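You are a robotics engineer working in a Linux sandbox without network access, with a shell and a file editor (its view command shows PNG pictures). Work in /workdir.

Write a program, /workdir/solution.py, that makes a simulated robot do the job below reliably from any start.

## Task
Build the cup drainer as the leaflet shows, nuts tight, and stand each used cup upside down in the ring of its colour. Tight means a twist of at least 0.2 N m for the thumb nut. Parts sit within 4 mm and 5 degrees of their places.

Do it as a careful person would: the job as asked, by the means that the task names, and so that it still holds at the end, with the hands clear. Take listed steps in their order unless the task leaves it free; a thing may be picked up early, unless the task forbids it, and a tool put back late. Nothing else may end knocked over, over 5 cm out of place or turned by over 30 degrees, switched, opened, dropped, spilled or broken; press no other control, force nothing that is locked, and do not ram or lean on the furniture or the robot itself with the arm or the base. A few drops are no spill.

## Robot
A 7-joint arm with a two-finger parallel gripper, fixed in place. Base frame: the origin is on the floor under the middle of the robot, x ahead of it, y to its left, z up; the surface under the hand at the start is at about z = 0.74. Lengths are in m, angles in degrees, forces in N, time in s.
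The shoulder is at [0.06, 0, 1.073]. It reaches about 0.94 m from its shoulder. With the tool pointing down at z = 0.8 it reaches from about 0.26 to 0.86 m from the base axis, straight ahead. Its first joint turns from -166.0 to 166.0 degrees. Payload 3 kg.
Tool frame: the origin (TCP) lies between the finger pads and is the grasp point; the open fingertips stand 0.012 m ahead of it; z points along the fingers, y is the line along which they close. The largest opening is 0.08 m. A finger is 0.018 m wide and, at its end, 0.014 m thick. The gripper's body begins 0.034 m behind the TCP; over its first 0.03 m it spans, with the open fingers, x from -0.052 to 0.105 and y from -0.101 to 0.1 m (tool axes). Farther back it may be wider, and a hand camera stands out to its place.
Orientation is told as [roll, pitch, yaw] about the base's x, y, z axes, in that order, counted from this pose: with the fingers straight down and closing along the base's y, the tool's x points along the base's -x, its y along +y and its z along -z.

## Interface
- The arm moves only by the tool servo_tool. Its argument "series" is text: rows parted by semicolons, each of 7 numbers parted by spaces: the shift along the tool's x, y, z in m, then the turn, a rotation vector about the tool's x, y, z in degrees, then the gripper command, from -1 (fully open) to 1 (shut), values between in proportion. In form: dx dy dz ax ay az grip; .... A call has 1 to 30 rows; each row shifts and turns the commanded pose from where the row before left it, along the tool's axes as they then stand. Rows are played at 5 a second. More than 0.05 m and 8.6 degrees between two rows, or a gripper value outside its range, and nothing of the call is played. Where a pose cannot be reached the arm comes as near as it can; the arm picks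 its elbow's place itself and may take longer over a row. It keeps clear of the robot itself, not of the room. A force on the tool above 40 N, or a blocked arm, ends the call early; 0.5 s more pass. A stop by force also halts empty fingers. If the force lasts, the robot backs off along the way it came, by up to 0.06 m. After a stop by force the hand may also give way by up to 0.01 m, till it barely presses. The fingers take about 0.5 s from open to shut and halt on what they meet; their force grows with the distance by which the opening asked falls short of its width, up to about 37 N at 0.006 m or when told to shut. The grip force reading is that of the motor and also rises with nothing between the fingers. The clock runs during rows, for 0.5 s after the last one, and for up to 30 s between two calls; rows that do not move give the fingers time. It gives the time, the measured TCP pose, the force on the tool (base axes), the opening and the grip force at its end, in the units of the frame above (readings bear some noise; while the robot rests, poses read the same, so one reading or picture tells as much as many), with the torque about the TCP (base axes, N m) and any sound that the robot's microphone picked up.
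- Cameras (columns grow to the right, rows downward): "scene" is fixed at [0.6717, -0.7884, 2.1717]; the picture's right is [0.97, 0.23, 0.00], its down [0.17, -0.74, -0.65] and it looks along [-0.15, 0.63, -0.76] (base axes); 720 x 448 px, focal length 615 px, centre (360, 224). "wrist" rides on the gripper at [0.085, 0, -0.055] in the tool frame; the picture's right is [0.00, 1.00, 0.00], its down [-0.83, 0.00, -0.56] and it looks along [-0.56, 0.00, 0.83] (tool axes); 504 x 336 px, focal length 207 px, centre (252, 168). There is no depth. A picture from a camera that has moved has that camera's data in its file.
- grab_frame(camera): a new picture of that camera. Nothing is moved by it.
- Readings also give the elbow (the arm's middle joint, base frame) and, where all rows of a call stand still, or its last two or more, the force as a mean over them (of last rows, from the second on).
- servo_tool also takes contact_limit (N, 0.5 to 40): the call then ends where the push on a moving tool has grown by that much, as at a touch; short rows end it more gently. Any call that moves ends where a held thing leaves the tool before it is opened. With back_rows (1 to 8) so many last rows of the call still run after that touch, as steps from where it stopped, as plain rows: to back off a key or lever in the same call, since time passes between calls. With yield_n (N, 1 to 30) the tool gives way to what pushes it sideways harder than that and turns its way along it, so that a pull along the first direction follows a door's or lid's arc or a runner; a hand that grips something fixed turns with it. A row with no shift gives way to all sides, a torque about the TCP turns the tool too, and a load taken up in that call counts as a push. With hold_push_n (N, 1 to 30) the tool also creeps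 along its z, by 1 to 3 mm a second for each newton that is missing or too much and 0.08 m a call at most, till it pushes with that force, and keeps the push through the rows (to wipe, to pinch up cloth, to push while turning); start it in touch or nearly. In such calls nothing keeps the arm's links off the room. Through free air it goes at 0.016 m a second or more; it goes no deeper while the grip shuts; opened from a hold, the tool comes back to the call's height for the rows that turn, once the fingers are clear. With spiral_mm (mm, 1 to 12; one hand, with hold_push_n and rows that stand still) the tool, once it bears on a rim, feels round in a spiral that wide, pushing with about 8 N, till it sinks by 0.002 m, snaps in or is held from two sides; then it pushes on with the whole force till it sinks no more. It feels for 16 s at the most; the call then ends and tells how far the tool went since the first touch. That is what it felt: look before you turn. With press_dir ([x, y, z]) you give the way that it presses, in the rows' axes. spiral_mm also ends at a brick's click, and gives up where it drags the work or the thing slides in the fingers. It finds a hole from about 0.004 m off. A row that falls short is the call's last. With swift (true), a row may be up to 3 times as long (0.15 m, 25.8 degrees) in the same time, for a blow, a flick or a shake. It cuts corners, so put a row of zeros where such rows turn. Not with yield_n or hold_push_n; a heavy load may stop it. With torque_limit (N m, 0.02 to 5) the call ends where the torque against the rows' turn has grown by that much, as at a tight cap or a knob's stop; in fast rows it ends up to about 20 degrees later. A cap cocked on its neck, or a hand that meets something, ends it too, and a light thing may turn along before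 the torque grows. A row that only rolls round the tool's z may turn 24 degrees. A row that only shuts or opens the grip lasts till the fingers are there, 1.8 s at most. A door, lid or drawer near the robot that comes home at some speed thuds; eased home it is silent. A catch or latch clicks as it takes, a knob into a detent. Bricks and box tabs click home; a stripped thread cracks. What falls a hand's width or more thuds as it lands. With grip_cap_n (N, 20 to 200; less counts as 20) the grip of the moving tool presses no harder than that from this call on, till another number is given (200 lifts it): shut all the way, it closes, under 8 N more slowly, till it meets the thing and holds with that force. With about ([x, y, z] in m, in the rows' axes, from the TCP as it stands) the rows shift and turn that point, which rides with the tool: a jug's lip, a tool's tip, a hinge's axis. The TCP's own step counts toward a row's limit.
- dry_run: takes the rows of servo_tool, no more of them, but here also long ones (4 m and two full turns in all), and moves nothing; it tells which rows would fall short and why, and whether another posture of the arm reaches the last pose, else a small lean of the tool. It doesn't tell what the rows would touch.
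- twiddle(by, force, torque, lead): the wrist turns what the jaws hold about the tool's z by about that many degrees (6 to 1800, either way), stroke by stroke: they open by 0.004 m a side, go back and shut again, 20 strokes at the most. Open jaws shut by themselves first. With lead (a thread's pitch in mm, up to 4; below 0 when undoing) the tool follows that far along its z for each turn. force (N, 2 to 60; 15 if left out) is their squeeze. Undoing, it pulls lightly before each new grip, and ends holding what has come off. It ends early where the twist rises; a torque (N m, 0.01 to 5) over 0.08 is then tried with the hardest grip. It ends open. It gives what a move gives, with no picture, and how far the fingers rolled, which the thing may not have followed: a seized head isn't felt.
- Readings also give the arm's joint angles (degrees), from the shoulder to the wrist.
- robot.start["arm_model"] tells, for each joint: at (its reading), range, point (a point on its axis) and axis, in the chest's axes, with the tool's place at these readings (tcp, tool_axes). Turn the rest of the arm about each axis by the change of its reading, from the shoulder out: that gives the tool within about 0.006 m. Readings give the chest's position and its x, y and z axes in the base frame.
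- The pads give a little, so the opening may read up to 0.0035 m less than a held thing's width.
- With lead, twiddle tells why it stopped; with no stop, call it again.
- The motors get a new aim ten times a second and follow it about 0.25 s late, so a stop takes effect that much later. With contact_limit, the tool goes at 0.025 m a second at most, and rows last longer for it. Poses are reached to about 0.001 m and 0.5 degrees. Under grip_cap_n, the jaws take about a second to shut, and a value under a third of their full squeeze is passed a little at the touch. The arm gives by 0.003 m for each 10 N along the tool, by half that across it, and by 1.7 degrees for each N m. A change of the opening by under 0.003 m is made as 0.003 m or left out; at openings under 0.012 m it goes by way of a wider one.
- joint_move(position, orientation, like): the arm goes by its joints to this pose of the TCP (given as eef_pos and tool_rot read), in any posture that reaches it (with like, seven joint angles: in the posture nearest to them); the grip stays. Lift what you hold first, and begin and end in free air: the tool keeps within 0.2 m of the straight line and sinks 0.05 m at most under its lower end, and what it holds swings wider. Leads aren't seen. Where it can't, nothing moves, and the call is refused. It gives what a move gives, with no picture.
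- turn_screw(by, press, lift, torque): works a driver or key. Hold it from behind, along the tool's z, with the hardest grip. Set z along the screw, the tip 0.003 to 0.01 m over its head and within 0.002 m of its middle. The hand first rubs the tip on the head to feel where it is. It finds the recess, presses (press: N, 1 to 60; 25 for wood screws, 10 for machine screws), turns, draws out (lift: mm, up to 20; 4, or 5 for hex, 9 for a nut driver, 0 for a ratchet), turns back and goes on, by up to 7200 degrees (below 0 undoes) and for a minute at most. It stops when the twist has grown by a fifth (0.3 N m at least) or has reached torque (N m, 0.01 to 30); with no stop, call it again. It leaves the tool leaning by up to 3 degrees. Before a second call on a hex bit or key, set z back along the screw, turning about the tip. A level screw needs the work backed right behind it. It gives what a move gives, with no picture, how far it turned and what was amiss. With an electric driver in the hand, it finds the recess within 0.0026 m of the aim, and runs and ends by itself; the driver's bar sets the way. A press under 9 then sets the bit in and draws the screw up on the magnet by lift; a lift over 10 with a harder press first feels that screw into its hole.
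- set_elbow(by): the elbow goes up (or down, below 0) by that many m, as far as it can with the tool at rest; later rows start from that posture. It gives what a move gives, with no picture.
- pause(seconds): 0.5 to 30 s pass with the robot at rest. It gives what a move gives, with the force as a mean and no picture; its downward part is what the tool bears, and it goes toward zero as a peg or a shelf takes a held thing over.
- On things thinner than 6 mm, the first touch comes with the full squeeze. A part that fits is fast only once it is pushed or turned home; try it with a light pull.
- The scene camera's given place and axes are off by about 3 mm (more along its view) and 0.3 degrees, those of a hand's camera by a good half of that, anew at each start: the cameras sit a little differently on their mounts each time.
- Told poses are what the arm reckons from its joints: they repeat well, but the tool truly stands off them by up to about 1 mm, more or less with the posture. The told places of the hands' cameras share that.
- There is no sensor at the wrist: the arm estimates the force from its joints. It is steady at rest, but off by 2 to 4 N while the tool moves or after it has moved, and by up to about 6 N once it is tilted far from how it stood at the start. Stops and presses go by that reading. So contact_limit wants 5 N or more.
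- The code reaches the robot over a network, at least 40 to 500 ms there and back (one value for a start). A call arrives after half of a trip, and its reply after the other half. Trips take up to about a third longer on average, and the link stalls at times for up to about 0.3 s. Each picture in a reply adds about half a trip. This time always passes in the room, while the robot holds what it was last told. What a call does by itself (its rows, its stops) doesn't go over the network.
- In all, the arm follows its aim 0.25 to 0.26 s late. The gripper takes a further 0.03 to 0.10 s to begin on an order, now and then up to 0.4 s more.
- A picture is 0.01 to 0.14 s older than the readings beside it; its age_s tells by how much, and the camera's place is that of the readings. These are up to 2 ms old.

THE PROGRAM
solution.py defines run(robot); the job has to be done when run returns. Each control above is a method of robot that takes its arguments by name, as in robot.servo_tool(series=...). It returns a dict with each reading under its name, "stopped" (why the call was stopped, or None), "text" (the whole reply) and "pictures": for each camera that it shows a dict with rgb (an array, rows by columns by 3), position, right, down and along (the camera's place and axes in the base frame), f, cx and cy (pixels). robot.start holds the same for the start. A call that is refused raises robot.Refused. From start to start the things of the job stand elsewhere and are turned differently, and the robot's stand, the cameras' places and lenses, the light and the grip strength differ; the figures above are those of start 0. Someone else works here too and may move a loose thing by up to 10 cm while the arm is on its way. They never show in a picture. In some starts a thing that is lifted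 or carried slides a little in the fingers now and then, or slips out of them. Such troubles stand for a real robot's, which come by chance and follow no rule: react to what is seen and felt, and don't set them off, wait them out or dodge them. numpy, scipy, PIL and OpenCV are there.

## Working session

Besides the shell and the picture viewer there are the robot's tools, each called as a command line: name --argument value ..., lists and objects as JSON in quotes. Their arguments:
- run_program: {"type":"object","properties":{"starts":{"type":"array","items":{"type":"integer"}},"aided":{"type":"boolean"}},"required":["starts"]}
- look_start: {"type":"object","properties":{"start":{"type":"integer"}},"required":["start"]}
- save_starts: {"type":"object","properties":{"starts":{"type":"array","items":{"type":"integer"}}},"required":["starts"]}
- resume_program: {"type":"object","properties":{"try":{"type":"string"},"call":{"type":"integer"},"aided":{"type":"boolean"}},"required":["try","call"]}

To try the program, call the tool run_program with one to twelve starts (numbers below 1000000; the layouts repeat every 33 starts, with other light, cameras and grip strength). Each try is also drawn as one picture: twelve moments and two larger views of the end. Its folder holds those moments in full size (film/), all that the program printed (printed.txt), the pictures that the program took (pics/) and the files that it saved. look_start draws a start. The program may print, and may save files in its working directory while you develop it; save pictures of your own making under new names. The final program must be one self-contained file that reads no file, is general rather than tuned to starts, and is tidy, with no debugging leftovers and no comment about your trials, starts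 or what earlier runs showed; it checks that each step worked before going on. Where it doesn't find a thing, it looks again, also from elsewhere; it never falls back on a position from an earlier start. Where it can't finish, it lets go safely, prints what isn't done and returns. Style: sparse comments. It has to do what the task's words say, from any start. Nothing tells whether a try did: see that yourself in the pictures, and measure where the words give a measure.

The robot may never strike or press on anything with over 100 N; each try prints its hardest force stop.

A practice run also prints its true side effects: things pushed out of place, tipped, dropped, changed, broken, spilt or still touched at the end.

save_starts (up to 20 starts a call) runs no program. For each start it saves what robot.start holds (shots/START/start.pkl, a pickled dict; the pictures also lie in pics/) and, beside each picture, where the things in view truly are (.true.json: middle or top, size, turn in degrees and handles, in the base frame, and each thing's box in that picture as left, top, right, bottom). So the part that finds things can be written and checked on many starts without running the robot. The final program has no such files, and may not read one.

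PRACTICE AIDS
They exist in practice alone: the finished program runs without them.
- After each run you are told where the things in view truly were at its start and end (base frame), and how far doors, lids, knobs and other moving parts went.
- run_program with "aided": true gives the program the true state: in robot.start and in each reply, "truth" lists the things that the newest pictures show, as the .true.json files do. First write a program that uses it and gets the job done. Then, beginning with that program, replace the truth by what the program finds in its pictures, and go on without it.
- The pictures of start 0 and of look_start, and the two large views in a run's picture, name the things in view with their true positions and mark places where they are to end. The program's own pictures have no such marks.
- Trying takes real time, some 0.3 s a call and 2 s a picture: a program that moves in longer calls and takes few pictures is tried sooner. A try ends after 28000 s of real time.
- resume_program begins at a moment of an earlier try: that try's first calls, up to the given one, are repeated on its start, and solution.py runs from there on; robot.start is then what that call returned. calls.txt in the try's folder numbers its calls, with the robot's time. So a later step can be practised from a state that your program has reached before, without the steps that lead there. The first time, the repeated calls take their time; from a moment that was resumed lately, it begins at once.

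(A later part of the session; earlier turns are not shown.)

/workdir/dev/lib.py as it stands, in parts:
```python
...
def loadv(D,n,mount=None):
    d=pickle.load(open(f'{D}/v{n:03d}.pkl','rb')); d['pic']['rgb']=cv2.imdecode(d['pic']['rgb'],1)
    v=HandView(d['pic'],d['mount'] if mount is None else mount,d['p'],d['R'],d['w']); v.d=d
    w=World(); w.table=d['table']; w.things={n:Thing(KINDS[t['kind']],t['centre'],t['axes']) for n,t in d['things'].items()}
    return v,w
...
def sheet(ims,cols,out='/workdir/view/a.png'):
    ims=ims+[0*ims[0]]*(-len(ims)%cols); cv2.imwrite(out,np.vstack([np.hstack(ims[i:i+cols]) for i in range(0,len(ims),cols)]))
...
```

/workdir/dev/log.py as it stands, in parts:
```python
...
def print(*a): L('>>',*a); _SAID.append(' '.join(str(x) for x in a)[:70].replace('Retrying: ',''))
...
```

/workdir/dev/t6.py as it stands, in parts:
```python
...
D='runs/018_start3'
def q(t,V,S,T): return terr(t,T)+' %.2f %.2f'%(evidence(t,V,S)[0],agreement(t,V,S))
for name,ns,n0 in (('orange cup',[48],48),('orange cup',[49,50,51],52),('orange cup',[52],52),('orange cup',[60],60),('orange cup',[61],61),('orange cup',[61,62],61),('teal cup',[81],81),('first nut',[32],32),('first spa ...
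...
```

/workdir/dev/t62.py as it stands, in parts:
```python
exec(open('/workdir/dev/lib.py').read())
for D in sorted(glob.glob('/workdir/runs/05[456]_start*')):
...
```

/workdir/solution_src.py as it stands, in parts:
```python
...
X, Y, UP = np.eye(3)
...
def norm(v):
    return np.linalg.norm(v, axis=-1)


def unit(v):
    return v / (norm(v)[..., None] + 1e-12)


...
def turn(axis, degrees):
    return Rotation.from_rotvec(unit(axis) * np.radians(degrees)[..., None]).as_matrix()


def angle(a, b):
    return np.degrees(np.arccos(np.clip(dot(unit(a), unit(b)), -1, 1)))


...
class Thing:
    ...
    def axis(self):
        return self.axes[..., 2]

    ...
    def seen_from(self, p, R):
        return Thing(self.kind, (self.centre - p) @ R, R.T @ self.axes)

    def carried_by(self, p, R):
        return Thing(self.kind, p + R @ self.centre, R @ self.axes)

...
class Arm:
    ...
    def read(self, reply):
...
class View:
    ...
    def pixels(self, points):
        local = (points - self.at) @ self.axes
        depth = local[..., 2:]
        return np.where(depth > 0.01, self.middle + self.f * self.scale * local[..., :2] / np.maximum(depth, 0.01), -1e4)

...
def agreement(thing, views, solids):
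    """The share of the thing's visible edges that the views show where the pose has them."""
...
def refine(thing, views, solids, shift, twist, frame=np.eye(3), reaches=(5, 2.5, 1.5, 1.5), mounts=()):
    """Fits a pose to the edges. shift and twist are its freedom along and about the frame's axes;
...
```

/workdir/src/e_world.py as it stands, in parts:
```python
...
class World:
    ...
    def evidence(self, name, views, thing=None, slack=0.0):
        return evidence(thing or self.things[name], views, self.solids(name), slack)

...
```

run_program --starts '[124,125,126,127,128,129,130,131]'

```text
start 124: the program ran to its end; ended at 1178 s after 591 calls; force stops 0; side effects: none; picture: runs/057_start124/film.png
truly, at the start (base frame, m): catch beaker middle [0.554, -0.136, 0.775], turned -98.0 degrees; drain hopper middle [0.551, 0.105, 0.765], turned -87.0 degrees; spacer tube middle [0.731, 0.102, 0.777], turned 61.0 degrees; spacer tube middle [0.821, -0.207, 0.777], turned 116.0 degrees; used orange cup middle [0.661, 0.33, 0.78], turned -14.0 degrees; used teal cup middle [0.79, 0.294, 0.78], turned -97.0 degrees; used green cup middle [0.538, 0.334, 0.78], turned 94.0 degrees; thumb nut middle [0.864, -0.18, 0.747], turned 89.0 degrees; thumb nut middle [0.75, -0.212, 0.747], turned 121.0 degrees; red mailer left front ear middle [0.505, -0.29, 0.741], turned to -0.0 degrees (shut 90.0, open 0.0); red mailer left inner wall middle [0.593, -0.221, 0.741], turned to 0.0 degrees (shut 90.0, open 0.0); red mailer left wall top middle [0.591, -0.253, 0.741], turned to 0.0 degrees (shut 90.0, open 0.0); red mailer left outer wall middle [0.59, -0.286, 0.741], turned to -0.0 degrees (shut 90.0, open 0.0); red mailer front wall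 middle [0.498, -0.399, 0.741], turned to 0.0 degrees (shut 90.0, open 0.0)
truly, at the end (base frame, m): catch beaker middle [0.671, 0.09, 0.795], turned -97.0 degrees; drain hopper middle [0.67, 0.09, 0.86], turned -90.0 degrees; spacer tube middle [0.67, 0.232, 0.797], turned 81.0 degrees; spacer tube middle [0.67, -0.052, 0.797], turned 40.0 degrees; used orange cup middle [0.671, 0.172, 0.917], turned -160.0 degrees; used teal cup middle [0.671, 0.091, 0.917], turned 178.0 degrees; used green cup middle [0.671, 0.009, 0.917], turned 166.0 degrees; thumb nut middle [0.67, -0.052, 0.884], turned 104.0 degrees; thumb nut middle [0.67, 0.232, 0.884], turned 113.0 degrees; peg board middle [0.705, -0.135, 0.753], turned -90.0 degrees; drainer leaflet middle [0.984, 0.166, 0.873], turned -84.0 degrees; red mailer left inner wall middle [0.592, -0.222, 0.742], turned to -0.0 degrees (shut 90.0, open 0.0)
truly, parts that move: red mailer left front ear turns from 90 (shut) to 0 (open) degrees: -0 at the start, -0 to -0 on the way, -0 at the end; red mailer left inner wall turns from 90 (shut) to 0 (open) degrees: 0 at the start, 0 to 0 on the way, -0 at the end; red mailer left wall top turns from 90 (shut) to 0 (open) degrees: 0 at the start, 0 to 0 on the way, -0 at the end; red mailer left outer wall turns from 90 (shut) to 0 (open) degrees: -0 at the start, -0 to -0 on the way, 0 at the end; red mailer front wall turns from 90 (shut) to 0 (open) degrees: 0 at the start, 0 to 0 on the way, 0 at the end; red mailer left back ear turns from 90 (shut) to 0 (open) degrees: 0 at the start, 0 to 0 on the way, -0 at the end; red mailer left lid wing turns from 90 (shut) to 0 (open) degrees: 0 at the start, 0 to 0 on the way, -0 at the end; red mailer back wall turns from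 90 (shut) to 0 (open) degrees: -0 at the start, -0.1 to -0 on the way, -0.1 at the end
stopped in row 6: the held thing left the tool; the commande x1 | the orange cup is not in the fingers x1 | The drainer is built and the cups stand in their rings. x1

start 125: the program ran to its end; ended at 1399 s after 778 calls; force stops 0; side effects: none; picture: runs/057_start125/film.png
truly, at the start (base frame, m): catch beaker middle [0.664, 0.096, 0.775], turned -54.0 degrees; drain hopper middle [0.493, 0.227, 0.765], turned -42.0 degrees; spacer tube middle [0.636, 0.438, 0.777], turned -34.0 degrees; spacer tube middle [0.909, 0.265, 0.773], turned 134.0 degrees; used orange cup middle [0.468, 0.519, 0.78], turned 117.0 degrees; used teal cup middle [0.629, 0.696, 0.78], turned 78.0 degrees; used green cup middle [0.332, 0.408, 0.78], turned 177.0 degrees; thumb nut middle [0.778, 0.317, 0.747], turned -128.0 degrees; thumb nut middle [0.757, 0.133, 0.757], turned -22.0 degrees
truly, at the end (base frame, m): catch beaker middle [0.623, 0.326, 0.795], turned 53.0 degrees; drain hopper middle [0.623, 0.325, 0.86], turned -45.0 degrees; spacer tube middle [0.722, 0.224, 0.797], turned -42.0 degrees; spacer tube middle [0.522, 0.426, 0.797], turned 0.0 degrees; used orange cup middle [0.566, 0.383, 0.917], turned 4.0 degrees; used teal cup middle [0.623, 0.325, 0.917], turned -51.0 degrees; used green cup middle [0.681, 0.267, 0.917], turned -171.0 degrees; thumb nut middle [0.522, 0.426, 0.884], turned 31.0 degrees; thumb nut middle [0.723, 0.225, 0.884], turned 13.0 degrees; drainer leaflet middle [0.86, 0.467, 0.873], turned -46.0 degrees; peg board middle [0.805, 0.19, 0.753], turned -45.0 degrees
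truly, parts that move: red mailer left inner wall turns from 90 (shut) to 0 (open) degrees: 0 at the start, 0 to 0 on the way, -0 at the end; red mailer left wall top turns from 90 (shut) to 0 (open) degrees: 0 at the start, 0 to 0 on the way, -0 at the end; red mailer left outer wall turns from 90 (shut) to 0 (open) degrees: -0 at the start, -0 to -0 on the way, 0 at the end; red mailer left back ear turns from 90 (shut) to 0 (open) degrees: 0 at the start, 0 to 0 on the way, -0 at the end; red mailer left front ear turns from 90 (shut) to 0 (open) degrees: -0 at the start, -0 to -0 on the way, 0 at the end; red mailer back wall turns from 90 (shut) to 0 (open) degrees: -0 at the start, -0 to -0 on the way, -0 at the end; red mailer front wall turns from 90 (shut) to 0 (open) degrees: 0 at the start, 0 to 0 on the way, 0 at the end; red mailer left lid wing turns from 90 (shut) to 0 (open) degrees: 0 at the start, 0 to 0 on the way, 0 at the end
the held thing left the tool; the commanded pose is now the  x1 | the teal cup is not in the fingers x1 | The drainer is built and the cups stand in their rings. x1

start 126: the program ran to its end; ended at 1225 s after 618 calls; force stops 0; side effects: none; picture: runs/057_start126/film.png
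truly, at the start (base frame, m): catch beaker middle [0.32, 0.352, 0.775], turned 66.0 degrees; drain hopper middle [0.151, 0.501, 0.765], turned 125.0 degrees; spacer tube middle [0.408, 0.646, 0.777], turned -85.0 degrees; spacer tube middle [0.393, 0.337, 0.777], turned 137.0 degrees; used orange cup middle [0.079, 0.76, 0.78], turned -51.0 degrees; used teal cup middle [0.183, 0.831, 0.78], turned -108.0 degrees; used green cup middle [-0.012, 0.686, 0.78], turned -50.0 degrees; thumb nut middle [0.336, 0.706, 0.747], turned -173.0 degrees; thumb nut middle [0.569, 0.501, 0.747], turned 75.0 degrees
truly, at the end (base frame, m): catch beaker middle [0.269, 0.608, 0.795], turned 92.0 degrees; drain hopper middle [0.269, 0.608, 0.86], turned -45.0 degrees; spacer tube middle [0.369, 0.508, 0.797], turned -80.0 degrees; spacer tube middle [0.168, 0.708, 0.797], turned 162.0 degrees; used orange cup middle [0.211, 0.666, 0.917], turned -75.0 degrees; used teal cup middle [0.269, 0.608, 0.917], turned -74.0 degrees; used green cup middle [0.327, 0.55, 0.917], turned -65.0 degrees; thumb nut middle [0.168, 0.709, 0.884], turned 72.0 degrees; thumb nut middle [0.369, 0.508, 0.884], turned 63.0 degrees; drainer leaflet middle [0.512, 0.786, 0.873], turned -52.0 degrees; peg board middle [0.453, 0.474, 0.753], turned -45.0 degrees
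truly, parts that move: red mailer left inner wall turns from 90 (shut) to 0 (open) degrees: 0 at the start, 0 to 0 on the way, -0 at the end; red mailer left wall top turns from 90 (shut) to 0 (open) degrees: 0 at the start, 0 to 0 on the way, -0 at the end; red mailer left outer wall turns from 90 (shut) to 0 (open) degrees: -0 at the start, -0 to -0 on the way, -0 at the end; red mailer left back ear turns from 90 (shut) to 0 (open) degrees: 0 at the start, -0.1 to 0 on the way, 0 at the end; red mailer left front ear turns from 90 (shut) to 0 (open) degrees: -0 at the start, -0 to -0 on the way, -0 at the end; red mailer left lid wing turns from 90 (shut) to 0 (open) degrees: 0 at the start, 0 to 0 on the way, -0 at the end; red mailer back wall turns from 90 (shut) to 0 (open) degrees: -0 at the start, -0.1 to -0 on the way, -0.1 at the end; red mailer front wall turns from 90 (shut) to 0 (open) degrees: 0 at the start, 0 to 0 on the way, 0 at the end
not where it was: beaker x1 | The drainer is built and the cups stand in their rings. x1

start 127: the program ran to its end; ended at 1831 s after 607 calls; force stops 0; side effects: none; picture: runs/057_start127/film.png
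truly, at the start (base frame, m): catch beaker middle [0.582, 0.192, 0.775], turned -148.0 degrees; drain hopper middle [0.432, 0.475, 0.765], turned 134.0 degrees; spacer tube middle [0.733, 0.375, 0.777], turned 127.0 degrees; spacer tube middle [0.586, 0.524, 0.777], turned -48.0 degrees; used orange cup middle [0.28, 0.697, 0.78], turned -51.0 degrees; used teal cup middle [0.523, 0.649, 0.78], turned -79.0 degrees; used green cup middle [0.204, 0.591, 0.78], turned -178.0 degrees; thumb nut middle [0.544, 0.279, 0.747], turned -37.0 degrees; thumb nut middle [0.703, 0.295, 0.749], turned 149.0 degrees
truly, at the end (base frame, m): catch beaker middle [0.48, 0.537, 0.795], turned -151.0 degrees; drain hopper middle [0.482, 0.537, 0.86], turned -45.0 degrees; spacer tube middle [0.582, 0.436, 0.797], turned 71.0 degrees; spacer tube middle [0.381, 0.638, 0.797], turned -101.0 degrees; used orange cup middle [0.28, 0.697, 0.78], turned -51.0 degrees; used teal cup middle [0.523, 0.649, 0.78], turned -79.0 degrees; used green cup middle [0.204, 0.591, 0.78], turned -178.0 degrees; thumb nut middle [0.38, 0.638, 0.884], turned 2.0 degrees; thumb nut middle [0.581, 0.437, 0.884], turned -73.0 degrees; drainer leaflet middle [0.729, 0.709, 0.873], turned -53.0 degrees; peg board middle [0.665, 0.403, 0.753], turned -45.0 degrees
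truly, parts that move: red mailer left inner wall turns from 90 (shut) to 0 (open) degrees: -0 at the start, -0 to -0 on the way, 0 at the end; red mailer left wall top turns from 90 (shut) to 0 (open) degrees: -0 at the start, -0 to -0 on the way, -0 at the end; red mailer left front ear turns from 90 (shut) to 0 (open) degrees: -0 at the start, -0 to -0 on the way, -0 at the end; red mailer left outer wall turns from 90 (shut) to 0 (open) degrees: 0 at the start, 0 to 0 on the way, 0 at the end; red mailer left back ear turns from 90 (shut) to 0 (open) degrees: 0 at the start, 0 to 0 on the way, 0 at the end; red mailer front wall turns from 90 (shut) to 0 (open) degrees: -0 at the start, -0 to -0 on the way, 0 at the end; red mailer left lid wing turns from 90 (shut) to 0 (open) degrees: 0 at the start, 0 to 0 on the way, 0 at the end; red mailer right front ear turns from 90 (shut) to 0 (open) degrees: -0 at the start, -0 to -0 on the way, -0 at the end
not where it was: beaker x1 | the first spacer is not in the fingers x1 | the second nut has slid in the fingers x1 | the second nut lies differently x3 | the second nut has not come tight x3 | the second nut does not take the thread x25 | Not done: second nut, orange cup, teal cup, green cup x1

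start 128: the program ran to its end; ended at 1103 s after 607 calls; force stops 0; side effects: none; picture: runs/057_start128/film.png
truly, at the start (base frame, m): catch beaker middle [0.523, 0.081, 0.775], turned 73.0 degrees; drain hopper middle [0.396, 0.26, 0.765], turned -41.0 degrees; spacer tube middle [0.513, 0.481, 0.777], turned 60.0 degrees; spacer tube middle [0.56, 0.136, 0.777], turned 36.0 degrees; used orange cup middle [0.45, 0.567, 0.78], turned 8.0 degrees; used teal cup middle [0.372, 0.662, 0.78], turned 141.0 degrees; used green cup middle [0.232, 0.44, 0.78], turned 30.0 degrees; thumb nut middle [0.614, 0.415, 0.747], turned -42.0 degrees; thumb nut middle [0.647, 0.187, 0.757], turned -102.0 degrees
truly, at the end (base frame, m): catch beaker middle [0.48, 0.396, 0.795], turned 38.0 degrees; drain hopper middle [0.482, 0.396, 0.86], turned -45.0 degrees; spacer tube middle [0.581, 0.295, 0.797], turned 1.0 degrees; used orange cup middle [0.424, 0.454, 0.917], turned 8.0 degrees; used teal cup middle [0.482, 0.395, 0.917], turned -56.0 degrees; used green cup middle [0.54, 0.338, 0.917], turned 59.0 degrees; thumb nut middle [0.581, 0.296, 0.884], turned -120.0 degrees; peg board middle [0.658, 0.25, 0.753], turned -30.0 degrees; drainer leaflet middle [0.717, 0.617, 0.873], turned -27.0 degrees
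truly, parts that move: red mailer left inner wall turns from 90 (shut) to 0 (open) degrees: 0 at the start, 0 to 0 on the way, 0 at the end; red mailer left wall top turns from 90 (shut) to 0 (open) degrees: 0 at the start, 0 to 0 on the way, 0 at the end; red mailer left outer wall turns from 90 (shut) to 0 (open) degrees: -0 at the start, -0 to -0 on the way, -0 at the end; red mailer left back ear turns from 90 (shut) to 0 (open) degrees: 0 at the start, 0 to 0 on the way, -0 at the end; red mailer left front ear turns from 90 (shut) to 0 (open) degrees: -0 at the start, -0 to -0 on the way, -0 at the end; red mailer left lid wing turns from 90 (shut) to 0 (open) degrees: 0 at the start, 0 to 0 on the way, 0 at the end; red mailer front wall turns from 90 (shut) to 0 (open) degrees: 0 at the start, 0 to 0 on the way, 0 at the end; red mailer lid turns from 90 (shut) to 0 (open) degrees: -0 at the start, -0 to -0 on the way, 0 at the end
The drainer is built and the cups stand in their rings. x1

start 129: the program ran to its end; ended at 1111 s after 574 calls; force stops 0; side effects: none; picture: runs/057_start129/film.png
truly, at the start (base frame, m): catch beaker middle [0.414, 0.482, 0.775], turned -15.0 degrees; drain hopper middle [0.244, 0.301, 0.765], turned -45.0 degrees; spacer tube middle [0.599, 0.26, 0.777], turned -81.0 degrees; spacer tube middle [0.538, 0.347, 0.777], turned 124.0 degrees; used orange cup middle [0.172, 0.545, 0.78], turned 167.0 degrees; used teal cup middle [0.298, 0.597, 0.78], turned -133.0 degrees; used green cup middle [0.044, 0.455, 0.78], turned 113.0 degrees; thumb nut middle [0.211, 0.197, 0.747], turned -56.0 degrees; thumb nut middle [0.669, 0.415, 0.747], turned -112.0 degrees; peg board middle [0.523,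 0.262, 0.753], turned -45.0 degrees; drainer leaflet middle [0.519, 0.657, 0.873], turned -32.0 degrees
truly, at the end (base frame, m): catch beaker middle [0.339, 0.396, 0.795], turned -90.0 degrees; drain hopper middle [0.339, 0.396, 0.86], turned -45.0 degrees; spacer tube middle [0.439, 0.295, 0.797], turned 169.0 degrees; used orange cup middle [0.281, 0.454, 0.917], turned -65.0 degrees; used teal cup middle [0.339, 0.396, 0.917], turned 87.0 degrees; used green cup middle [0.398, 0.337, 0.917], turned 0.0 degrees; thumb nut middle [0.44, 0.296, 0.884], turned -170.0 degrees; peg board middle [0.523, 0.262, 0.753], turned -45.0 degrees; drainer leaflet middle [0.519, 0.657, 0.873], turned -32.0 degrees
truly, parts that move: red mailer left inner wall turns from 90 (shut) to 0 (open) degrees: 0 at the start, 0 to 0 on the way, 0 at the end; red mailer left wall top turns from 90 (shut) to 0 (open) degrees: 0 at the start, 0 to 0 on the way, 0 at the end; red mailer left outer wall turns from 90 (shut) to 0 (open) degrees: -0 at the start, -0 to -0 on the way, 0 at the end; red mailer left back ear turns from 90 (shut) to 0 (open) degrees: 0 at the start, 0 to 0 on the way, -0 at the end; red mailer left front ear turns from 90 (shut) to 0 (open) degrees: -0 at the start, -0 to -0 on the way, -0 at the end; red mailer left lid wing turns from 90 (shut) to 0 (open) degrees: 0 at the start, -0.1 to 0 on the way, -0 at the end; red mailer back wall turns from 90 (shut) to 0 (open) degrees: -0 at the start, -0 to -0 on the way, 0 at the end; red mailer lid turns from 90 (shut) to 0 (open) degrees: -0 at the start, -0 to -0 on the way, 0 at the end
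The drainer is built and the cups stand in their rings. x1

start 130: the program ran to its end; ended at 1117 s after 619 calls; force stops 0; side effects: none; picture: runs/057_start130/film.png
truly, at the start (base frame, m): catch beaker middle [0.879, -0.305, 0.775], turned -49.0 degrees; drain hopper middle [0.591, 0.049, 0.765], turned -92.0 degrees; spacer tube middle [0.678, -0.17, 0.787], turned -117.0 degrees; spacer tube middle [0.804, -0.139, 0.777], turned -1.0 degrees; used orange cup middle [0.692, 0.278, 0.78], turned 64.0 degrees; used teal cup middle [0.821, 0.267, 0.78], turned -12.0 degrees; used green cup middle [0.554, 0.275, 0.78], turned -109.0 degrees; thumb nut middle [0.808, 0.038, 0.747], turned 121.0 degrees; thumb nut middle [0.527, -0.173, 0.747], turned -136.0 degrees
truly, at the end (base frame, m): catch beaker middle [0.719, 0.04, 0.795], turned 124.0 degrees; drain hopper middle [0.72, 0.041, 0.86], turned -90.0 degrees; spacer tube middle [0.72, 0.182, 0.797], turned -168.0 degrees; spacer tube middle [0.72, -0.101, 0.797], turned -21.0 degrees; used orange cup middle [0.721, 0.122, 0.917], turned -61.0 degrees; used teal cup middle [0.721, 0.04, 0.917], turned 102.0 degrees; used green cup middle [0.72, -0.04, 0.917], turned -24.0 degrees; thumb nut middle [0.72, 0.182, 0.884], turned -1.0 degrees; thumb nut middle [0.72, -0.102, 0.884], turned -106.0 degrees; drainer leaflet middle [1.002, 0.007, 0.873], turned -95.0 degrees; peg board middle [0.755, -0.185, 0.753], turned -90.0 degrees
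truly, parts that move: red mailer left inner wall turns from 90 (shut) to 0 (open) degrees: 0 at the start, -0.1 to 0 on the way, -0 at the end; red mailer left wall top turns from 90 (shut) to 0 (open) degrees: 0 at the start, 0 to 0 on the way, 0 at the end; red mailer left outer wall turns from 90 (shut) to 0 (open) degrees: -0 at the start, -0 to 0.1 on the way, -0 at the end; red mailer left back ear turns from 90 (shut) to 0 (open) degrees: 0 at the start, 0 to 0 on the way, 0 at the end; red mailer left front ear turns from 90 (shut) to 0 (open) degrees: -0 at the start, -0 to -0 on the way, -0 at the end; red mailer left lid wing turns from 90 (shut) to 0 (open) degrees: 0 at the start, 0 to 0 on the way, 0 at the end; red mailer back wall turns from 90 (shut) to 0 (open) degrees: -0 at the start, -0 to -0 on the way, -0 at the end; red mailer lid turns from 90 (shut) to 0 (open) degrees: -0 at the start, -0 to -0 on the way, -0 at the end
not where it was: beaker x1 | The drainer is built and the cups stand in their rings. x1

start 131: the program ran to its end; ended at 1368 s after 635 calls; force stops 0; side effects: none; picture: runs/057_start131/film.png
truly, at the start (base frame, m): catch beaker middle [0.522, 0.302, 0.775], turned -77.0 degrees; drain hopper middle [0.367, 0.474, 0.765], turned -40.0 degrees; spacer tube middle [0.615, 0.289, 0.777], turned -82.0 degrees; spacer tube middle [0.558, 0.631, 0.777], turned -159.0 degrees; used orange cup middle [0.257, 0.753, 0.78], turned -148.0 degrees; used teal cup middle [0.394, 0.79, 0.78], turned -67.0 degrees; used green cup middle [0.176, 0.643, 0.78], turned 152.0 degrees; thumb nut middle [0.699, 0.404, 0.747], turned 100.0 degrees; thumb nut middle [0.493, 0.671, 0.747], turned -137.0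 degrees
truly, at the end (base frame, m): catch beaker middle [0.446, 0.573, 0.795], turned -142.0 degrees; drain hopper middle [0.446, 0.573, 0.86], turned -45.0 degrees; spacer tube middle [0.345, 0.673, 0.797], turned -97.0 degrees; spacer tube middle [0.546, 0.472, 0.797], turned 178.0 degrees; used orange cup middle [0.388, 0.632, 0.917], turned -92.0 degrees; used teal cup middle [0.446, 0.573, 0.917], turned -126.0 degrees; used green cup middle [0.503, 0.515, 0.917], turned 104.0 degrees; thumb nut middle [0.546, 0.472, 0.884], turned 94.0 degrees; thumb nut middle [0.345, 0.673, 0.884], turned 63.0 degrees; peg board middle [0.629, 0.438, 0.753], turned -45.0 degrees; drainer leaflet middle [0.649, 0.806, 0.873], turned -53.0 degrees
truly, parts that move: red mailer left inner wall turns from 90 (shut) to 0 (open) degrees: 0 at the start, 0 to 0 on the way, 0 at the end; red mailer left wall top turns from 90 (shut) to 0 (open) degrees: 0 at the start, 0 to 0 on the way, -0 at the end; red mailer left front ear turns from 90 (shut) to 0 (open) degrees: -0 at the start, -0 to -0 on the way, -0 at the end; red mailer left outer wall turns from 90 (shut) to 0 (open) degrees: -0 at the start, -0 to -0 on the way, -0 at the end; red mailer left back ear turns from 90 (shut) to 0 (open) degrees: 0 at the start, 0 to 0 on the way, -0 at the end; red mailer front wall turns from 90 (shut) to 0 (open) degrees: 0 at the start, 0 to 0 on the way, 0 at the end; red mailer left lid wing turns from 90 (shut) to 0 (open) degrees: 0 at the start, 0 to 0 on the way, -0 at the end
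The drainer is built and the cups stand in their rings. x1
```

```bash
cd /workdir; grep -an "" runs/057_start127/log.txt | awk -F: '/FETCH (first|second) nut/{f=1} f' | grep -av "does not take" | cut -c1-150 | sed 's/; the commanded pose is now the measured one//' | head -130
```

```text
70:[c193 v42 t273 cpu90] FETCH second nut 
71:[c193 v42 t273 cpu91] take [0. 0. 5.] lean-0.0 side0.0 yaw80 tilt0 roll0 cost0.1 q [ 25  53   0  85   0  42 -55]
72:  watch v43 0.55/1.0 a0.68 - 
73:  watch v44 0.34/1.0 a0.55 - 
74:  hold v45 0.02/0.6 a0.24 [ 0.1 -0.   5.5] lean0.1 side0.0 w 0.0275 38.1 -
75:[c206 v45 t291 cpu92] put hopper [0.142 0.    0.016] tilt0
76:  hold v46 0.86/0.7 a0.51 [-12.    0.8  14.5] lean0.6 side-0.8 w 0.0275 38.2 -
77:  sighted hopper [ 0.3 -0.6  0.3] 0.01
78:>> Retrying: the second nut has slid in the fingers
79:  hold v47 0.86/0.7 a0.51 [-12.    0.8  14.5] lean0.6 side-0.8 w 0.0275 38.3 -
80:[c212 v47 t295 cpu92] put hopper [0.142 0.    0.016] tilt0
81:  hold v48 0.87/0.7 a0.61 [-12.    0.8  14.5] lean0.6 side-0.8 w 0.0273 38.1 -
82:  sighted hopper [ 0.  -0.4  0.1] -0.03
83:  lower True [ 0.2 -0.1 -1.7] yaw105 tilt1 roll0
84:  TEXT servo_tool heard: thud
85:[c224 v49 t306 cpu93] SEARCH second nut
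86: find second nut False  
87: find second nut True 0.86/7.3 a0.90 -
88:  left v60 0.91/1.0 a0.87 off [  96.  -173.4 -146.3] -
89:[c264 v60 t353 cpu100] FETCH second nut 
90:[c264 v60 t353 cpu101] take [0. 0. 9.] lean-0.0 side0.0 yaw70 tilt-0 roll0 cost0.1 q [ 23  48   0  96   0  36 -47]
91:  watch v61 0.74/1.0 a0.85 - 
92:  hole raised 0
93:  hole raised 17
94:  watch v62 0.67/1.0 a0.62 - 
95:>> Retrying: the second nut lies differently
96:[c274 v62 t371 cpu103] FETCH second nut 
97:[c274 v62 t371 cpu127] take [ 0.  0. 12.] lean-155.0 side0.0 yaw170 tilt25 roll-0 cost0.8 q [  18   61    2   68   11   74 -155]
98:  hole raised 0
99:  watch v63 0.78/1.0 a0.84 - 
100:>> Retrying: the second nut lies differently
101:[c279 v63 t402 cpu128] FETCH second nut 
102:[c279 v63 t402 cpu129] take [0. 0. 9.] lean-0.0 side0.0 yaw-179 tilt-16 roll1 cost1.6 q [  28   45   -5  108   -9   13 -148]
103:  watch v64 0.83/1.0 a0.79 - 
104:>> Retrying: the second nut lies differently
105:[c283 v64 t408 cpu130] FETCH second nut 
106:[c283 v64 t408 cpu131] take [0. 0. 9.] lean-0.0 side0.0 yaw-167 tilt0 roll-0 cost0.8 q [  23   48    0   96    0   36 -170]
107:  watch v65 0.64/1.0 a0.69 - 
108:  watch v66 0.48/1.0 a0.64 - 
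109:  hold v67 0.66/0.6 a0.77 [-1.   0.3  8.7] lean1.6 side0.3 w 0.0275 38.0 -
110:[c296 v67 t422 cpu132] put hopper [0.142 0.    0.016] tilt0
111:  hold v68 0.66/0.6 a0.77 [-0.5  0.6  9.2] lean2.7 side0.3 w 0.027 38.0 -
112:  sighted hopper [ 0.3 -0.7  0.2] 0.00
113:  STOP servo_tool stopped in row 5: it sank and bears again, or is held from two sides
114:  spiral 433.5 [0.5816, 0.4365, 0.8921]
115:  TEXT servo_tool the tool went since the first touch: [0.0, 0.0012, -0.0162]
116:  lower True [ -0.3   1.1 -10.8] yaw125 tilt3 roll-0
117:[c310 v69 t438 cpu132] SEARCH second nut
118: find second nut True 0.89/3.0 a0.88 -
119:  left v72 0.94/1.0 a0.84 off [ 0.3  1.  -9.2] -
120:[c323 v72 t454 cpu134] tighten second nut
121:  twiddle 720.0 5 [0.5809, 0.4364, 0.9013] [0.1, 0.1, -45.6] [-0.19, 0.2, -0.08]
122:  twiddle 720.0 5 [0.5811, 0.4371, 0.9019] [-0.2, 0.4, -45.5] [-0.14, -0.06, -0.03]
123:  twiddle 720.0 5 [0.5809, 0.4368, 0.9017] [0.0, 0.5, -45.2] [-0.08, 0.09, -0.14]
124:  twiddle 720.0 5 [0.5807, 0.437, 0.9013] [-0.1, 0.2, -45.3] [-0.11, -0.06, -0.08]
125:  twiddle 720.0 5 [0.5808, 0.4369, 0.9017] [0.7, 0.4, -45.2] [-0.12, 0.03, -0.05]
126:  twiddle 720.0 5 [0.5812, 0.4361, 0.9005] [-0.1, 0.9, -45.4] [0.02, -0.23, -0.2]
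127:  twiddle 720.0 5 [0.5802, 0.4363, 0.9005] [-0.1, 0.1, -45.4] [-0.19, -0.02, 0.03]
128:[c363 v73 t799 cpu135] SEARCH second nut
129: find second nut True 0.93/3.0 a0.87 -
130:>> Retrying: the second nut has not come tight
131:[c375 v76 t814 cpu137] tighten second nut
132:  twiddle 720.0 5 [0.581, 0.4365, 0.9012] [-0.2, 0.1, -45.6] [-0.05, 0.04, -0.1]
133:  twiddle 720.0 5 [0.5811, 0.4371, 0.9022] [0.3, 0.2, -44.9] [-0.11, -0.06, -0.16]
134:  twiddle 720.0 5 [0.5809, 0.438, 0.9018] [-0.1, 0.3, -45.2] [0.13, -0.09, -0.03]
135:  twiddle 720.0 5 [0.5808, 0.4373, 0.9012] [-0.7, 0.2, -44.8] [-0.05, -0.26, -0.02]
136:  twiddle 720.0 5 [0.5808, 0.4366, 0.901] [0.6, 0.1, -45.3] [-0.11, -0.15, -0.04]
137:  twiddle 720.0 5 [0.5807, 0.4382, 0.9021] [-0.4, 0.2, -45.3] [-0.27, -0.06, -0.18]
138:  twiddle 720.0 5 [0.58, 0.4374, 0.9012] [0.2, 0.2, -45.1] [-0.13, -0.23, -0.1]
139:[c415 v77 t1160 cpu137] SEARCH second nut
140: find second nut True 0.93/3.0 a0.85 -
141:>> Retrying: the second nut has not come tight
142:[c429 v80 t1177 cpu141] FETCH second nut 
143:[c429 v80 t1177 cpu141] take [0. 0. 9.] lean-0.0 side0.0 yaw150 tilt0 roll0 cost5.4 q [  40   34    0   96    0   49 -110]
144:  watch v81 0.92/1.0 a0.83 - 
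145:  watch v82 0.78/1.0 a0.76 - 
146:  hold v83 0.59/0.6 a0.62 [0.1 0.  8.4] lean-0.2 side-0.0 w 0.0267 38.4 -
147:[c442 v83 t1193 cpu142] put hopper [0.142 0.    0.016] tilt0
148:  hold v84 0.66/0.6 a0.67 [0.1 0.  8.4] lean-0.2 side-0.0 w 0.0267 37.9 -
149:  sighted hopper [ 1.2 -1.3  0.6] 0.05
150:  STOP servo_tool stopped in row 5: it sank and bears again, or is held from two sides
151:  spiral 1202.3 [0.5815, 0.4368, 0.8933]
152:  TEXT servo_tool the tool went since the first touch: [-0.0003, 0.0011, -0.0159]
153:  lower True [-0.2  1.4 -9.1] yaw135 tilt-0 roll-0
154:[c455 v85 t1207 cpu143] SEARCH second nut
155: find second nut True 0.89/3.0 a0.84 -
156:  left v88 0.95/1.0 a0.84 off [-0.6  1.  -9.6] -
157:[c469 v88 t1224 cpu145] tighten second nut
158:  twiddle 720.0 5 [0.5804, 0.4369, 0.9011] [-0.1, 0.4, -45.3] [0.02, -0.15, -0.2]
159:  twiddle 720.0 5 [0.5815, 0.4369, 0.9013] [-0.2, -0.1, -45.2] [0.09, -0.14, -0.07]
160:  twiddle 720.0 5 [0.5812, 0.4366, 0.9013] [0.0, 0.4, -45.2] [-0.02, 0.04, -0.1]
161:  twiddle 720.0 5 [0.5805, 0.4377, 0.9015] [-0.8, 0.1, -45.2] [-0.13, -0.26, -0.08]
162:  twiddle 720.0 5 [0.5806, 0.4368, 0.901] [0.4, -0.1, -45.5] [-0.14, 0.05, -0.17]
163:  twiddle 720.0 5 [0.5805, 0.4369, 0.9006] [-0.3, 0.3, -45.2] [-0.16, 0.02, -0.14]
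164:  twiddle 720.0 5 [0.5802, 0.4371, 0.9011] [0.5, 0.4, -45.2] [-0.12, 0.0, -0.16]
165:[c509 v89 t1570 cpu145] SEARCH second nut
166: find second nut True 0.94/3.0 a0.91 -
167:>> Retrying: the second nut has not come tight
168:[c521 v92 t1584 cpu147] tighten second nut
170:[c521 v92 t1584 cpu149] FETCH first nut 
171:[c521 v92 t1584 cpu149] take [0. 0. 5.] lean-0.0 side0.0 yaw60 tilt0 roll0 cost0.2 q [ 30  35   0 123   0  22 -30]
172:  watch v93 0.90/1.0 a0.89 - 
173:  watch v94 0.69/1.0 a0.78 - 
174:  hold v95 0.59/0.6 a0.76 [-0.   0.   5.4] lean0.1 side-0.0 w 0.027 37.7 -
175:[c534 v95 t1601 cpu150] put hopper [-0.142  0.     0.016] tilt0
176:  hold v96 0.88/0.6 a0.77 [-0.   0.   5.4] lean0.1 side-0.0 w 0.027 38.2 -
177:  sighted hopper [ 1.2 -1.2  0. ] 0.00
178:  lower True [-0.8  0.3  0.5] yaw125 tilt0 roll-0
179:  left v97 0.91/1.0 a0.84 off [-1.   0.4  0.1] -
180:[c546 v97 t1615 cpu151] tighten first nut
181:  twiddle 720.0 5 [0.3814, 0.6373, 0.8995] [0.0, 0.3, -45.2] [-0.05, 0.06, -0.2]
182:  twiddle 720.0 5 [0.3804, 0.6379, 0.8985] [-0.4, -0.5, -45.3] [0.03, -0.16, -0.03]
183:  twiddle 720.0 5 [0.3806, 0.6378, 0.8985] [-0.6, -0.3, -45.6] [-0.04, -0.04, -0.17]
184:  STOP twiddle the twist at the wrist rose to the torque asked for
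185:  twiddle 11.0 2 [0.3806, 0.6373, 0.9012] [-0.1, 0.1, 115.4] [0.15, 0.19, -0.1]
186:  STOP servo_tool stopped in row 8: the torque grew by the amount asked
187: tightened [0.3806 0.6371 0.8864] -
188:[c576 v98 t1789 cpu151] inspect
189: inspected bea 0.00/0.0 a0.00-; fir 0.00/0.0 a0.00-; sec 0.00/0.0 a0.00-; hop 0.94/1.7 a0.87-; fir 0.95/1.0 a0.89-;
190:[c584 v100 t1799 cpu153] tighten second nut
192:[c584 v100 t1799 cpu153] tighten second nut
194:[c584 v100 t1799 cpu153] tighten second nut
196:[c584 v100 t1799 cpu153] tighten second nut
198:[c584 v100 t1799 cpu153] tighten second nut
200:[c584 v100 t1799 cpu153] tighten second nut
202:[c584 v100 t1799 cpu153] tighten second nut
204:[c584 v100 t1799 cpu153] tighten second nut
206:[c584 v100 t1799 cpu153] inspect
207: inspected bea 0.00/0.0 a0.00-; fir 0.00/0.0 a0.00-; sec 0.00/0.0 a0.00-; hop 0.96/1.9 a0.88-; fir 0.95/1.5 a0.89-;
208:[c591 v102 t1808 cpu155] tighten second nut
```

```bash
cd /workdir; cat > dev/t63.py <<'E'
exec(open('/workdir/dev/lib.py').read())
D=sys.argv[1]; name=sys.argv[2]; ims=[]
for n in map(int,sys.argv[3:]):
    v,w=loadv(D,n); t=w.things[name]; u=v.pixels(t.centre); r=int(0.03*v.f/norm(t.centre-v.at))
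    im=cv2.getRectSubPix(np.ascontiguousarray(v.d['pic']['rgb'][...,::-1]),(2*r,2*r),tuple(u))
    im=cv2.resize((255*(im/255.)**0.55).astype(np.uint8),(200,200),interpolation=cv2.INTER_CUBIC)
    cv2.putText(im,f'{n} {angle(v.at-t.centre,UP):.0f}',(2,14),0,0.5,(0,255,255)); ims.append(im)
sheet(ims,6)
E
python dev/t63.py runs/057_start127 'second nut' 43 44 45 46 48 61 62 63 64 65 66 67 68 69 70 71 81 82 83 84 101 102; python dev/t63.py runs/057_start127 'second nut' 43 44 45 46 48 61 62 63 64 65 66 67 68 69 70 71 81 82 83 84 101 102
```

```text
(no output)
```

View /workdir/view/a.png

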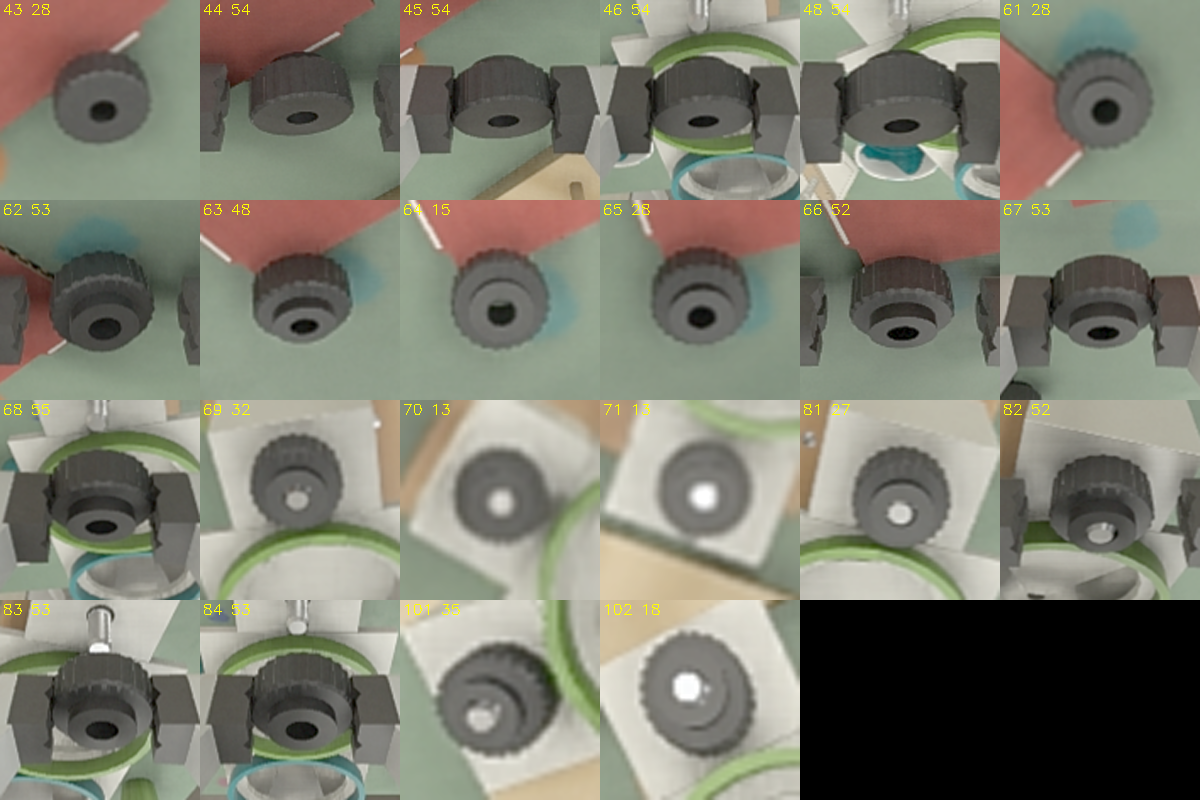

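```bash
cd /workdir; cat > dev/t64.py <<'E'
exec(open('/workdir/dev/lib.py').read())
D='/workdir/runs/057_start127'; name='second nut'; ims=[]
for n in (44,45,46,66,82,83):
    v,w=loadv(D,n); t=w.things[name]; u=v.pixels(t.centre); r=int(0.03*v.f/norm(t.centre-v.at))
    rgb=v.d['pic']['rgb']
    a=cv2.resize(cv2.getRectSubPix(np.ascontiguousarray(rgb[...,::-1]),(2*r,2*r),tuple(u)),(200,200))
    b=cv2.resize(cv2.getRectSubPix((v.maps['black']*255).astype(np.uint8),(2*r,2*r),tuple(u)),(200,200))
    ims.append(np.vstack([a,np.repeat(b[...,None],3,2),cv2.resize(rgb[...,::-1],(200,134))]))
    light=np.log(cv2.GaussianBlur(rgb.astype(np.float32),(0,0),0.6)+4); chroma=light[...,[0,2]]-light[...,[1]]
    green,level=np.array([-0.19,-0.2]),np.log(140)
    for reach in (0.16,0.12,0.08):
        near=norm(chroma[::3,::3]-green)<reach
        if near.mean()>0.02: green,level=np.median(chroma[::3,::3][near],0),np.median(light[::3,::3,1][near])
    print(n,green.round(2),round(np.exp(level)),near.mean().round(2),end=' ')
    for loc in ([0.008,0,0.0055],[0,0,0]):
        q=np.rint(v.pixels(t.centre+ (0.0138*unit((v.at-t.centre)*[1,1,0]) if loc[0]==0 else 0.0055*UP+0.009*v.d['R'][:,1]))).astype(int)
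        print(rgb[q[1],q[0]],(chroma[q[1],q[0]]-green-[0.17,0.16]).round(2),round(light[q[1],q[0]].max()-level,2),end=' | ')
    print()
sheet(ims,6)
E
python dev/t64.py
```

```text
44 [-0.17 -0.23] 102 0.49 [36 35 30] [ 0.02 -0.07] -0.94 | [27 24 22] [ 0.1  -0.01] -1.2 | 
45 [-0.17 -0.23] 106 0.48 [34 33 29] [ 0.03 -0.06] -1.01 | [29 27 24] [ 0.06 -0.02] -1.16 | 
46 [-0.18 -0.24] 113 0.36 [44 43 40] [0.02 0.01] -0.85 | [28 27 24] [ 0.04 -0.03] -1.26 | 
66 [-0.16 -0.23] 115 0.36 [12 10  8] [ 0.13 -0.06] -1.87 | [20 15 12] [ 0.23 -0.1 ] -1.57 | 
82 [-0.18 -0.24] 109 0.41 [14 14 12] [ 0.01 -0.03] -1.59 | [23 22 20] [ 0.04 -0.02] -1.39 | 
83 [-0.18 -0.24] 119 0.37 [7 7 6] [ 0.03 -0.03] -2.08 | [31 31 26] [ 0.02 -0.07] -1.23 | 
```

View /workdir/view/a.png

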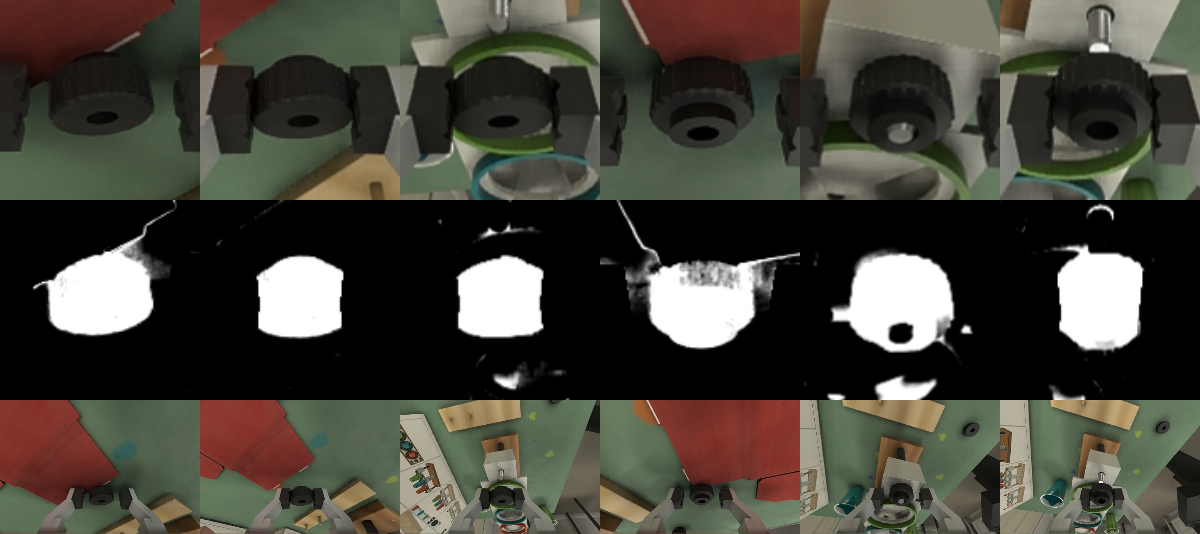

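```bash
cd /workdir; cat > dev/t65.py <<'E'
exec(open('/workdir/dev/lib.py').read())
D='/workdir/runs/057_start127'; name='second nut'
for n in (45,46):
    v,w=loadv(D,n); t=w.things[name]; p,R=v.d['p'],v.d['R']; h=t.seen_from(p,R)
    for piv in range(-25,26,5):
        s=replace(h,axes=turn(Y,piv)@h.axes).carried_by(p,R)
        f=refine(s,[v],[],[0.002,0.001,0.002],[1.5,3,1.5],R); g=f.seen_from(p,R)
        print(n,piv,(g.centre*1e3).round(1),round(np.degrees(np.arctan2(-g.axis[0],-g.axis[2]))),'%.2f %.2f'%(w.evidence(name,[v],f)[0],agreement(f,[v],[])))
E
python dev/t65.py; grep -ah -A8 "put hopper \[-*0.142" runs/0[45]*/log.txt | grep -a " lower True" | sed 's/.*\[//; s/\].*//' | awk '{print int($3+100.5)-100}' | sort -n | uniq -c | tr '\n' ';'; echo; grep -ah -A8 "put hopper \[-*0.142" runs/0[45]*/log.txt | grep -a "  hold" | sed 's/.*a[01]\.[0-9]* \[//; s/\] lean/ /' | awk '{print int($1/2+100.5)*2-200, int($3/2+100.5)*2-200, int($4/5+100.5)*5-500}' | sort -n | uniq -c | awk '{printf "%s:(%s,%s,%s) ",$1,$2,$3,$4}'
```

```text
45 -25 [-1.5  0.5  3.6] -25 0.46 0.47
45 -20 [-1.5  0.5  3.6] -20 0.39 0.49
45 -15 [-1.4  0.6  3.7] -15 0.39 0.46
45 -10 [-1.3  0.6  4. ] -10 0.44 0.44
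45 -5 [-1.2  0.6  4.4] -5 0.36 0.42
45 0 [-1.2 -0.1  6.3] 3 0.22 0.50
45 5 [-0.4 -0.4  6. ] 8 0.70 0.73
45 10 [-0.  -0.5  5.6] 10 0.77 0.77
45 15 [ 0.3 -0.3  5.2] 13 0.81 0.77
45 20 [-0.1  0.4  4.5] 17 0.65 0.58
45 25 [ 0.8 -0.3  6.4] 24 0.17 0.31
46 -25 [-1.6  0.5  3.5] -25 0.35 0.47
46 -20 [-1.6  0.5  3.6] -20 0.27 0.51
46 -15 [-1.5  0.5  3.7] -15 0.29 0.51
46 -10 [-1.3  0.6  3.9] -10 0.29 0.49
46 -5 [-1.2  0.5  4.2] -5 0.28 0.55
46 0 [-0.9  0.2  5. ] 1 0.20 0.46
46 5 [-0.8  0.3  5.9] 7 0.48 0.69
46 10 [-0.4  0.2  5.4] 10 0.74 0.75
46 15 [ 0.2 -0.   4.7] 13 0.79 0.67
46 20 [0.4 0.2 4.3] 16 0.81 0.62
46 25 [ 0.7 -0.3  6.3] 24 0.21 0.32
      1 -11;      1 -9;      2 -5;      2 -4;      1 -3;      1 -2;     14 -1;    111 0;     29 1;      1 2;
3:(-12,14,0) 1:(-6,10,0) 1:(-4,14,0) 1:(-4,16,0) 3:(-2,10,0) 1:(-2,14,0) 2:(-2,4,0) 7:(-2,6,0) 1:(-2,6,40) 2:(-2,8,0) 1:(0,10,-10) 4:(0,10,-20) 21:(0,10,0) 3:(0,10,10) 4:(0,10,20) 2:(0,10,40) 1:(0,10,5) 1:(0,12,0) 3:(0,12,20) 1:(0,14,40) 14:(0,4,0) 2:(0,4,40) 63:(0,6,0) 1:(0,6,10) 1:(0,6,5) 10:(0,8,0) 4:(0,8,10) 4:(0,8,20) 1:(0,8,50) 2:(2,10,55) 1:(2,8,55) 
```

```bash
cd /workdir; for f in runs/0[45]*/log.txt; do grep -a -A10 "put hopper \[-*0.142" $f | grep -a -B2 -A3 -E " lower True \[.* -[2-5]\.[0-9]\]" | sed "s|^|${f:5:12} |" | cut -c1-135; done | grep -av sighted | head -40
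```

```text
042_start24/   spiral 302.8 [0.7201, 0.1823, 0.905]
042_start24/   TEXT servo_tool the tool went since the first touch: [0.0006, 0.0053, -0.0087]
042_start24/   lower True [ 0.6  4.9 -3.8] yaw80 tilt-2 roll2
042_start24/   left v46 0.91/1.0 a0.87 off [-0.8  0.4  0. ] (0.2 0.2 0.0)
042_start24/ [c213 v46 t308 cpu55] tighten first nut
042_start24/   twiddle 720.0 5 [0.72, 0.182, 0.8992] [0.3, 0.4, -90.3] [0.23, 0.03, 0.05]
042_start24/ --
042_start24/   spiral 517.0 [0.7201, -0.1022, 0.8994]
042_start24/   TEXT servo_tool the tool went since the first touch: [0.0001, 0.0059, -0.0086]
042_start24/   lower True [ 0.2  5.9 -3.9] yaw80 tilt-1 roll-0
042_start24/   left v52 0.91/1.0 a0.89 off [-0.8  0.5  0. ] (0.2 0.1 -0.2)
042_start24/ [c270 v52 t522 cpu58] tighten second nut
042_start24/   twiddle 720.0 5 [0.7203, -0.1024, 0.8988] [0.7, 0.2, -90.1] [0.15, 0.07, -0.1]
047_start0/l   hold v50 0.58/0.5 a0.63 [-0.  -0.   4.7] lean39.5 side0.0 w 0.0274 37.3 (-0.3 0.1 -3.9) 0/180
047_start0/l   lower True [ 0.7  0.1 -4.7] yaw-85 tilt40 roll-0
047_start0/l [c252 v51 t355 cpu87] SEARCH first nut
047_start0/l  find first nut True 0.95/3.0 a0.91 (-0.3 -0.2 -0.3) 0/180
047_start0/l   left v54 0.94/1.0 a0.84 off [-0.3 -0.6 -8. ] (-0.3 -0.2 -0.3) 0/180
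047_start0/l --
047_start0/l   TEXT servo_tool stops so far: 2, the hardest at 40 N
047_start0/l   TEXT servo_tool stops so far: 2, the hardest at 40 N
047_start0/l   lower True [ 0.1 -0.6 -5.1] yaw134 tilt-0 roll0
047_start0/l   TEXT servo_tool stops so far: 2, the hardest at 40 N
047_start0/l   TEXT servo_tool stops so far: 2, the hardest at 40 N
047_start0/l --
050_start59/   spiral 775.6 [0.5218, 0.4262, 0.9065]
050_start59/   TEXT servo_tool the tool went since the first touch: [-0.0024, 0.0031, -0.0085]
050_start59/   lower True [-2.5  3.1 -2.6] yaw135 tilt-1 roll-1
050_start59/   left v68 0.74/1.0 a0.90 off [ 0.6  0.3 -0. ] (-0.6 -0.3 -0.1)
050_start59/ [c359 v68 t782 cpu135] tighten first nut
050_start59/   twiddle 720.0 5 [0.5221, 0.4256, 0.8977] [0.3, 0.1, -45.5] [0.0, 0.13, 0.24]
```

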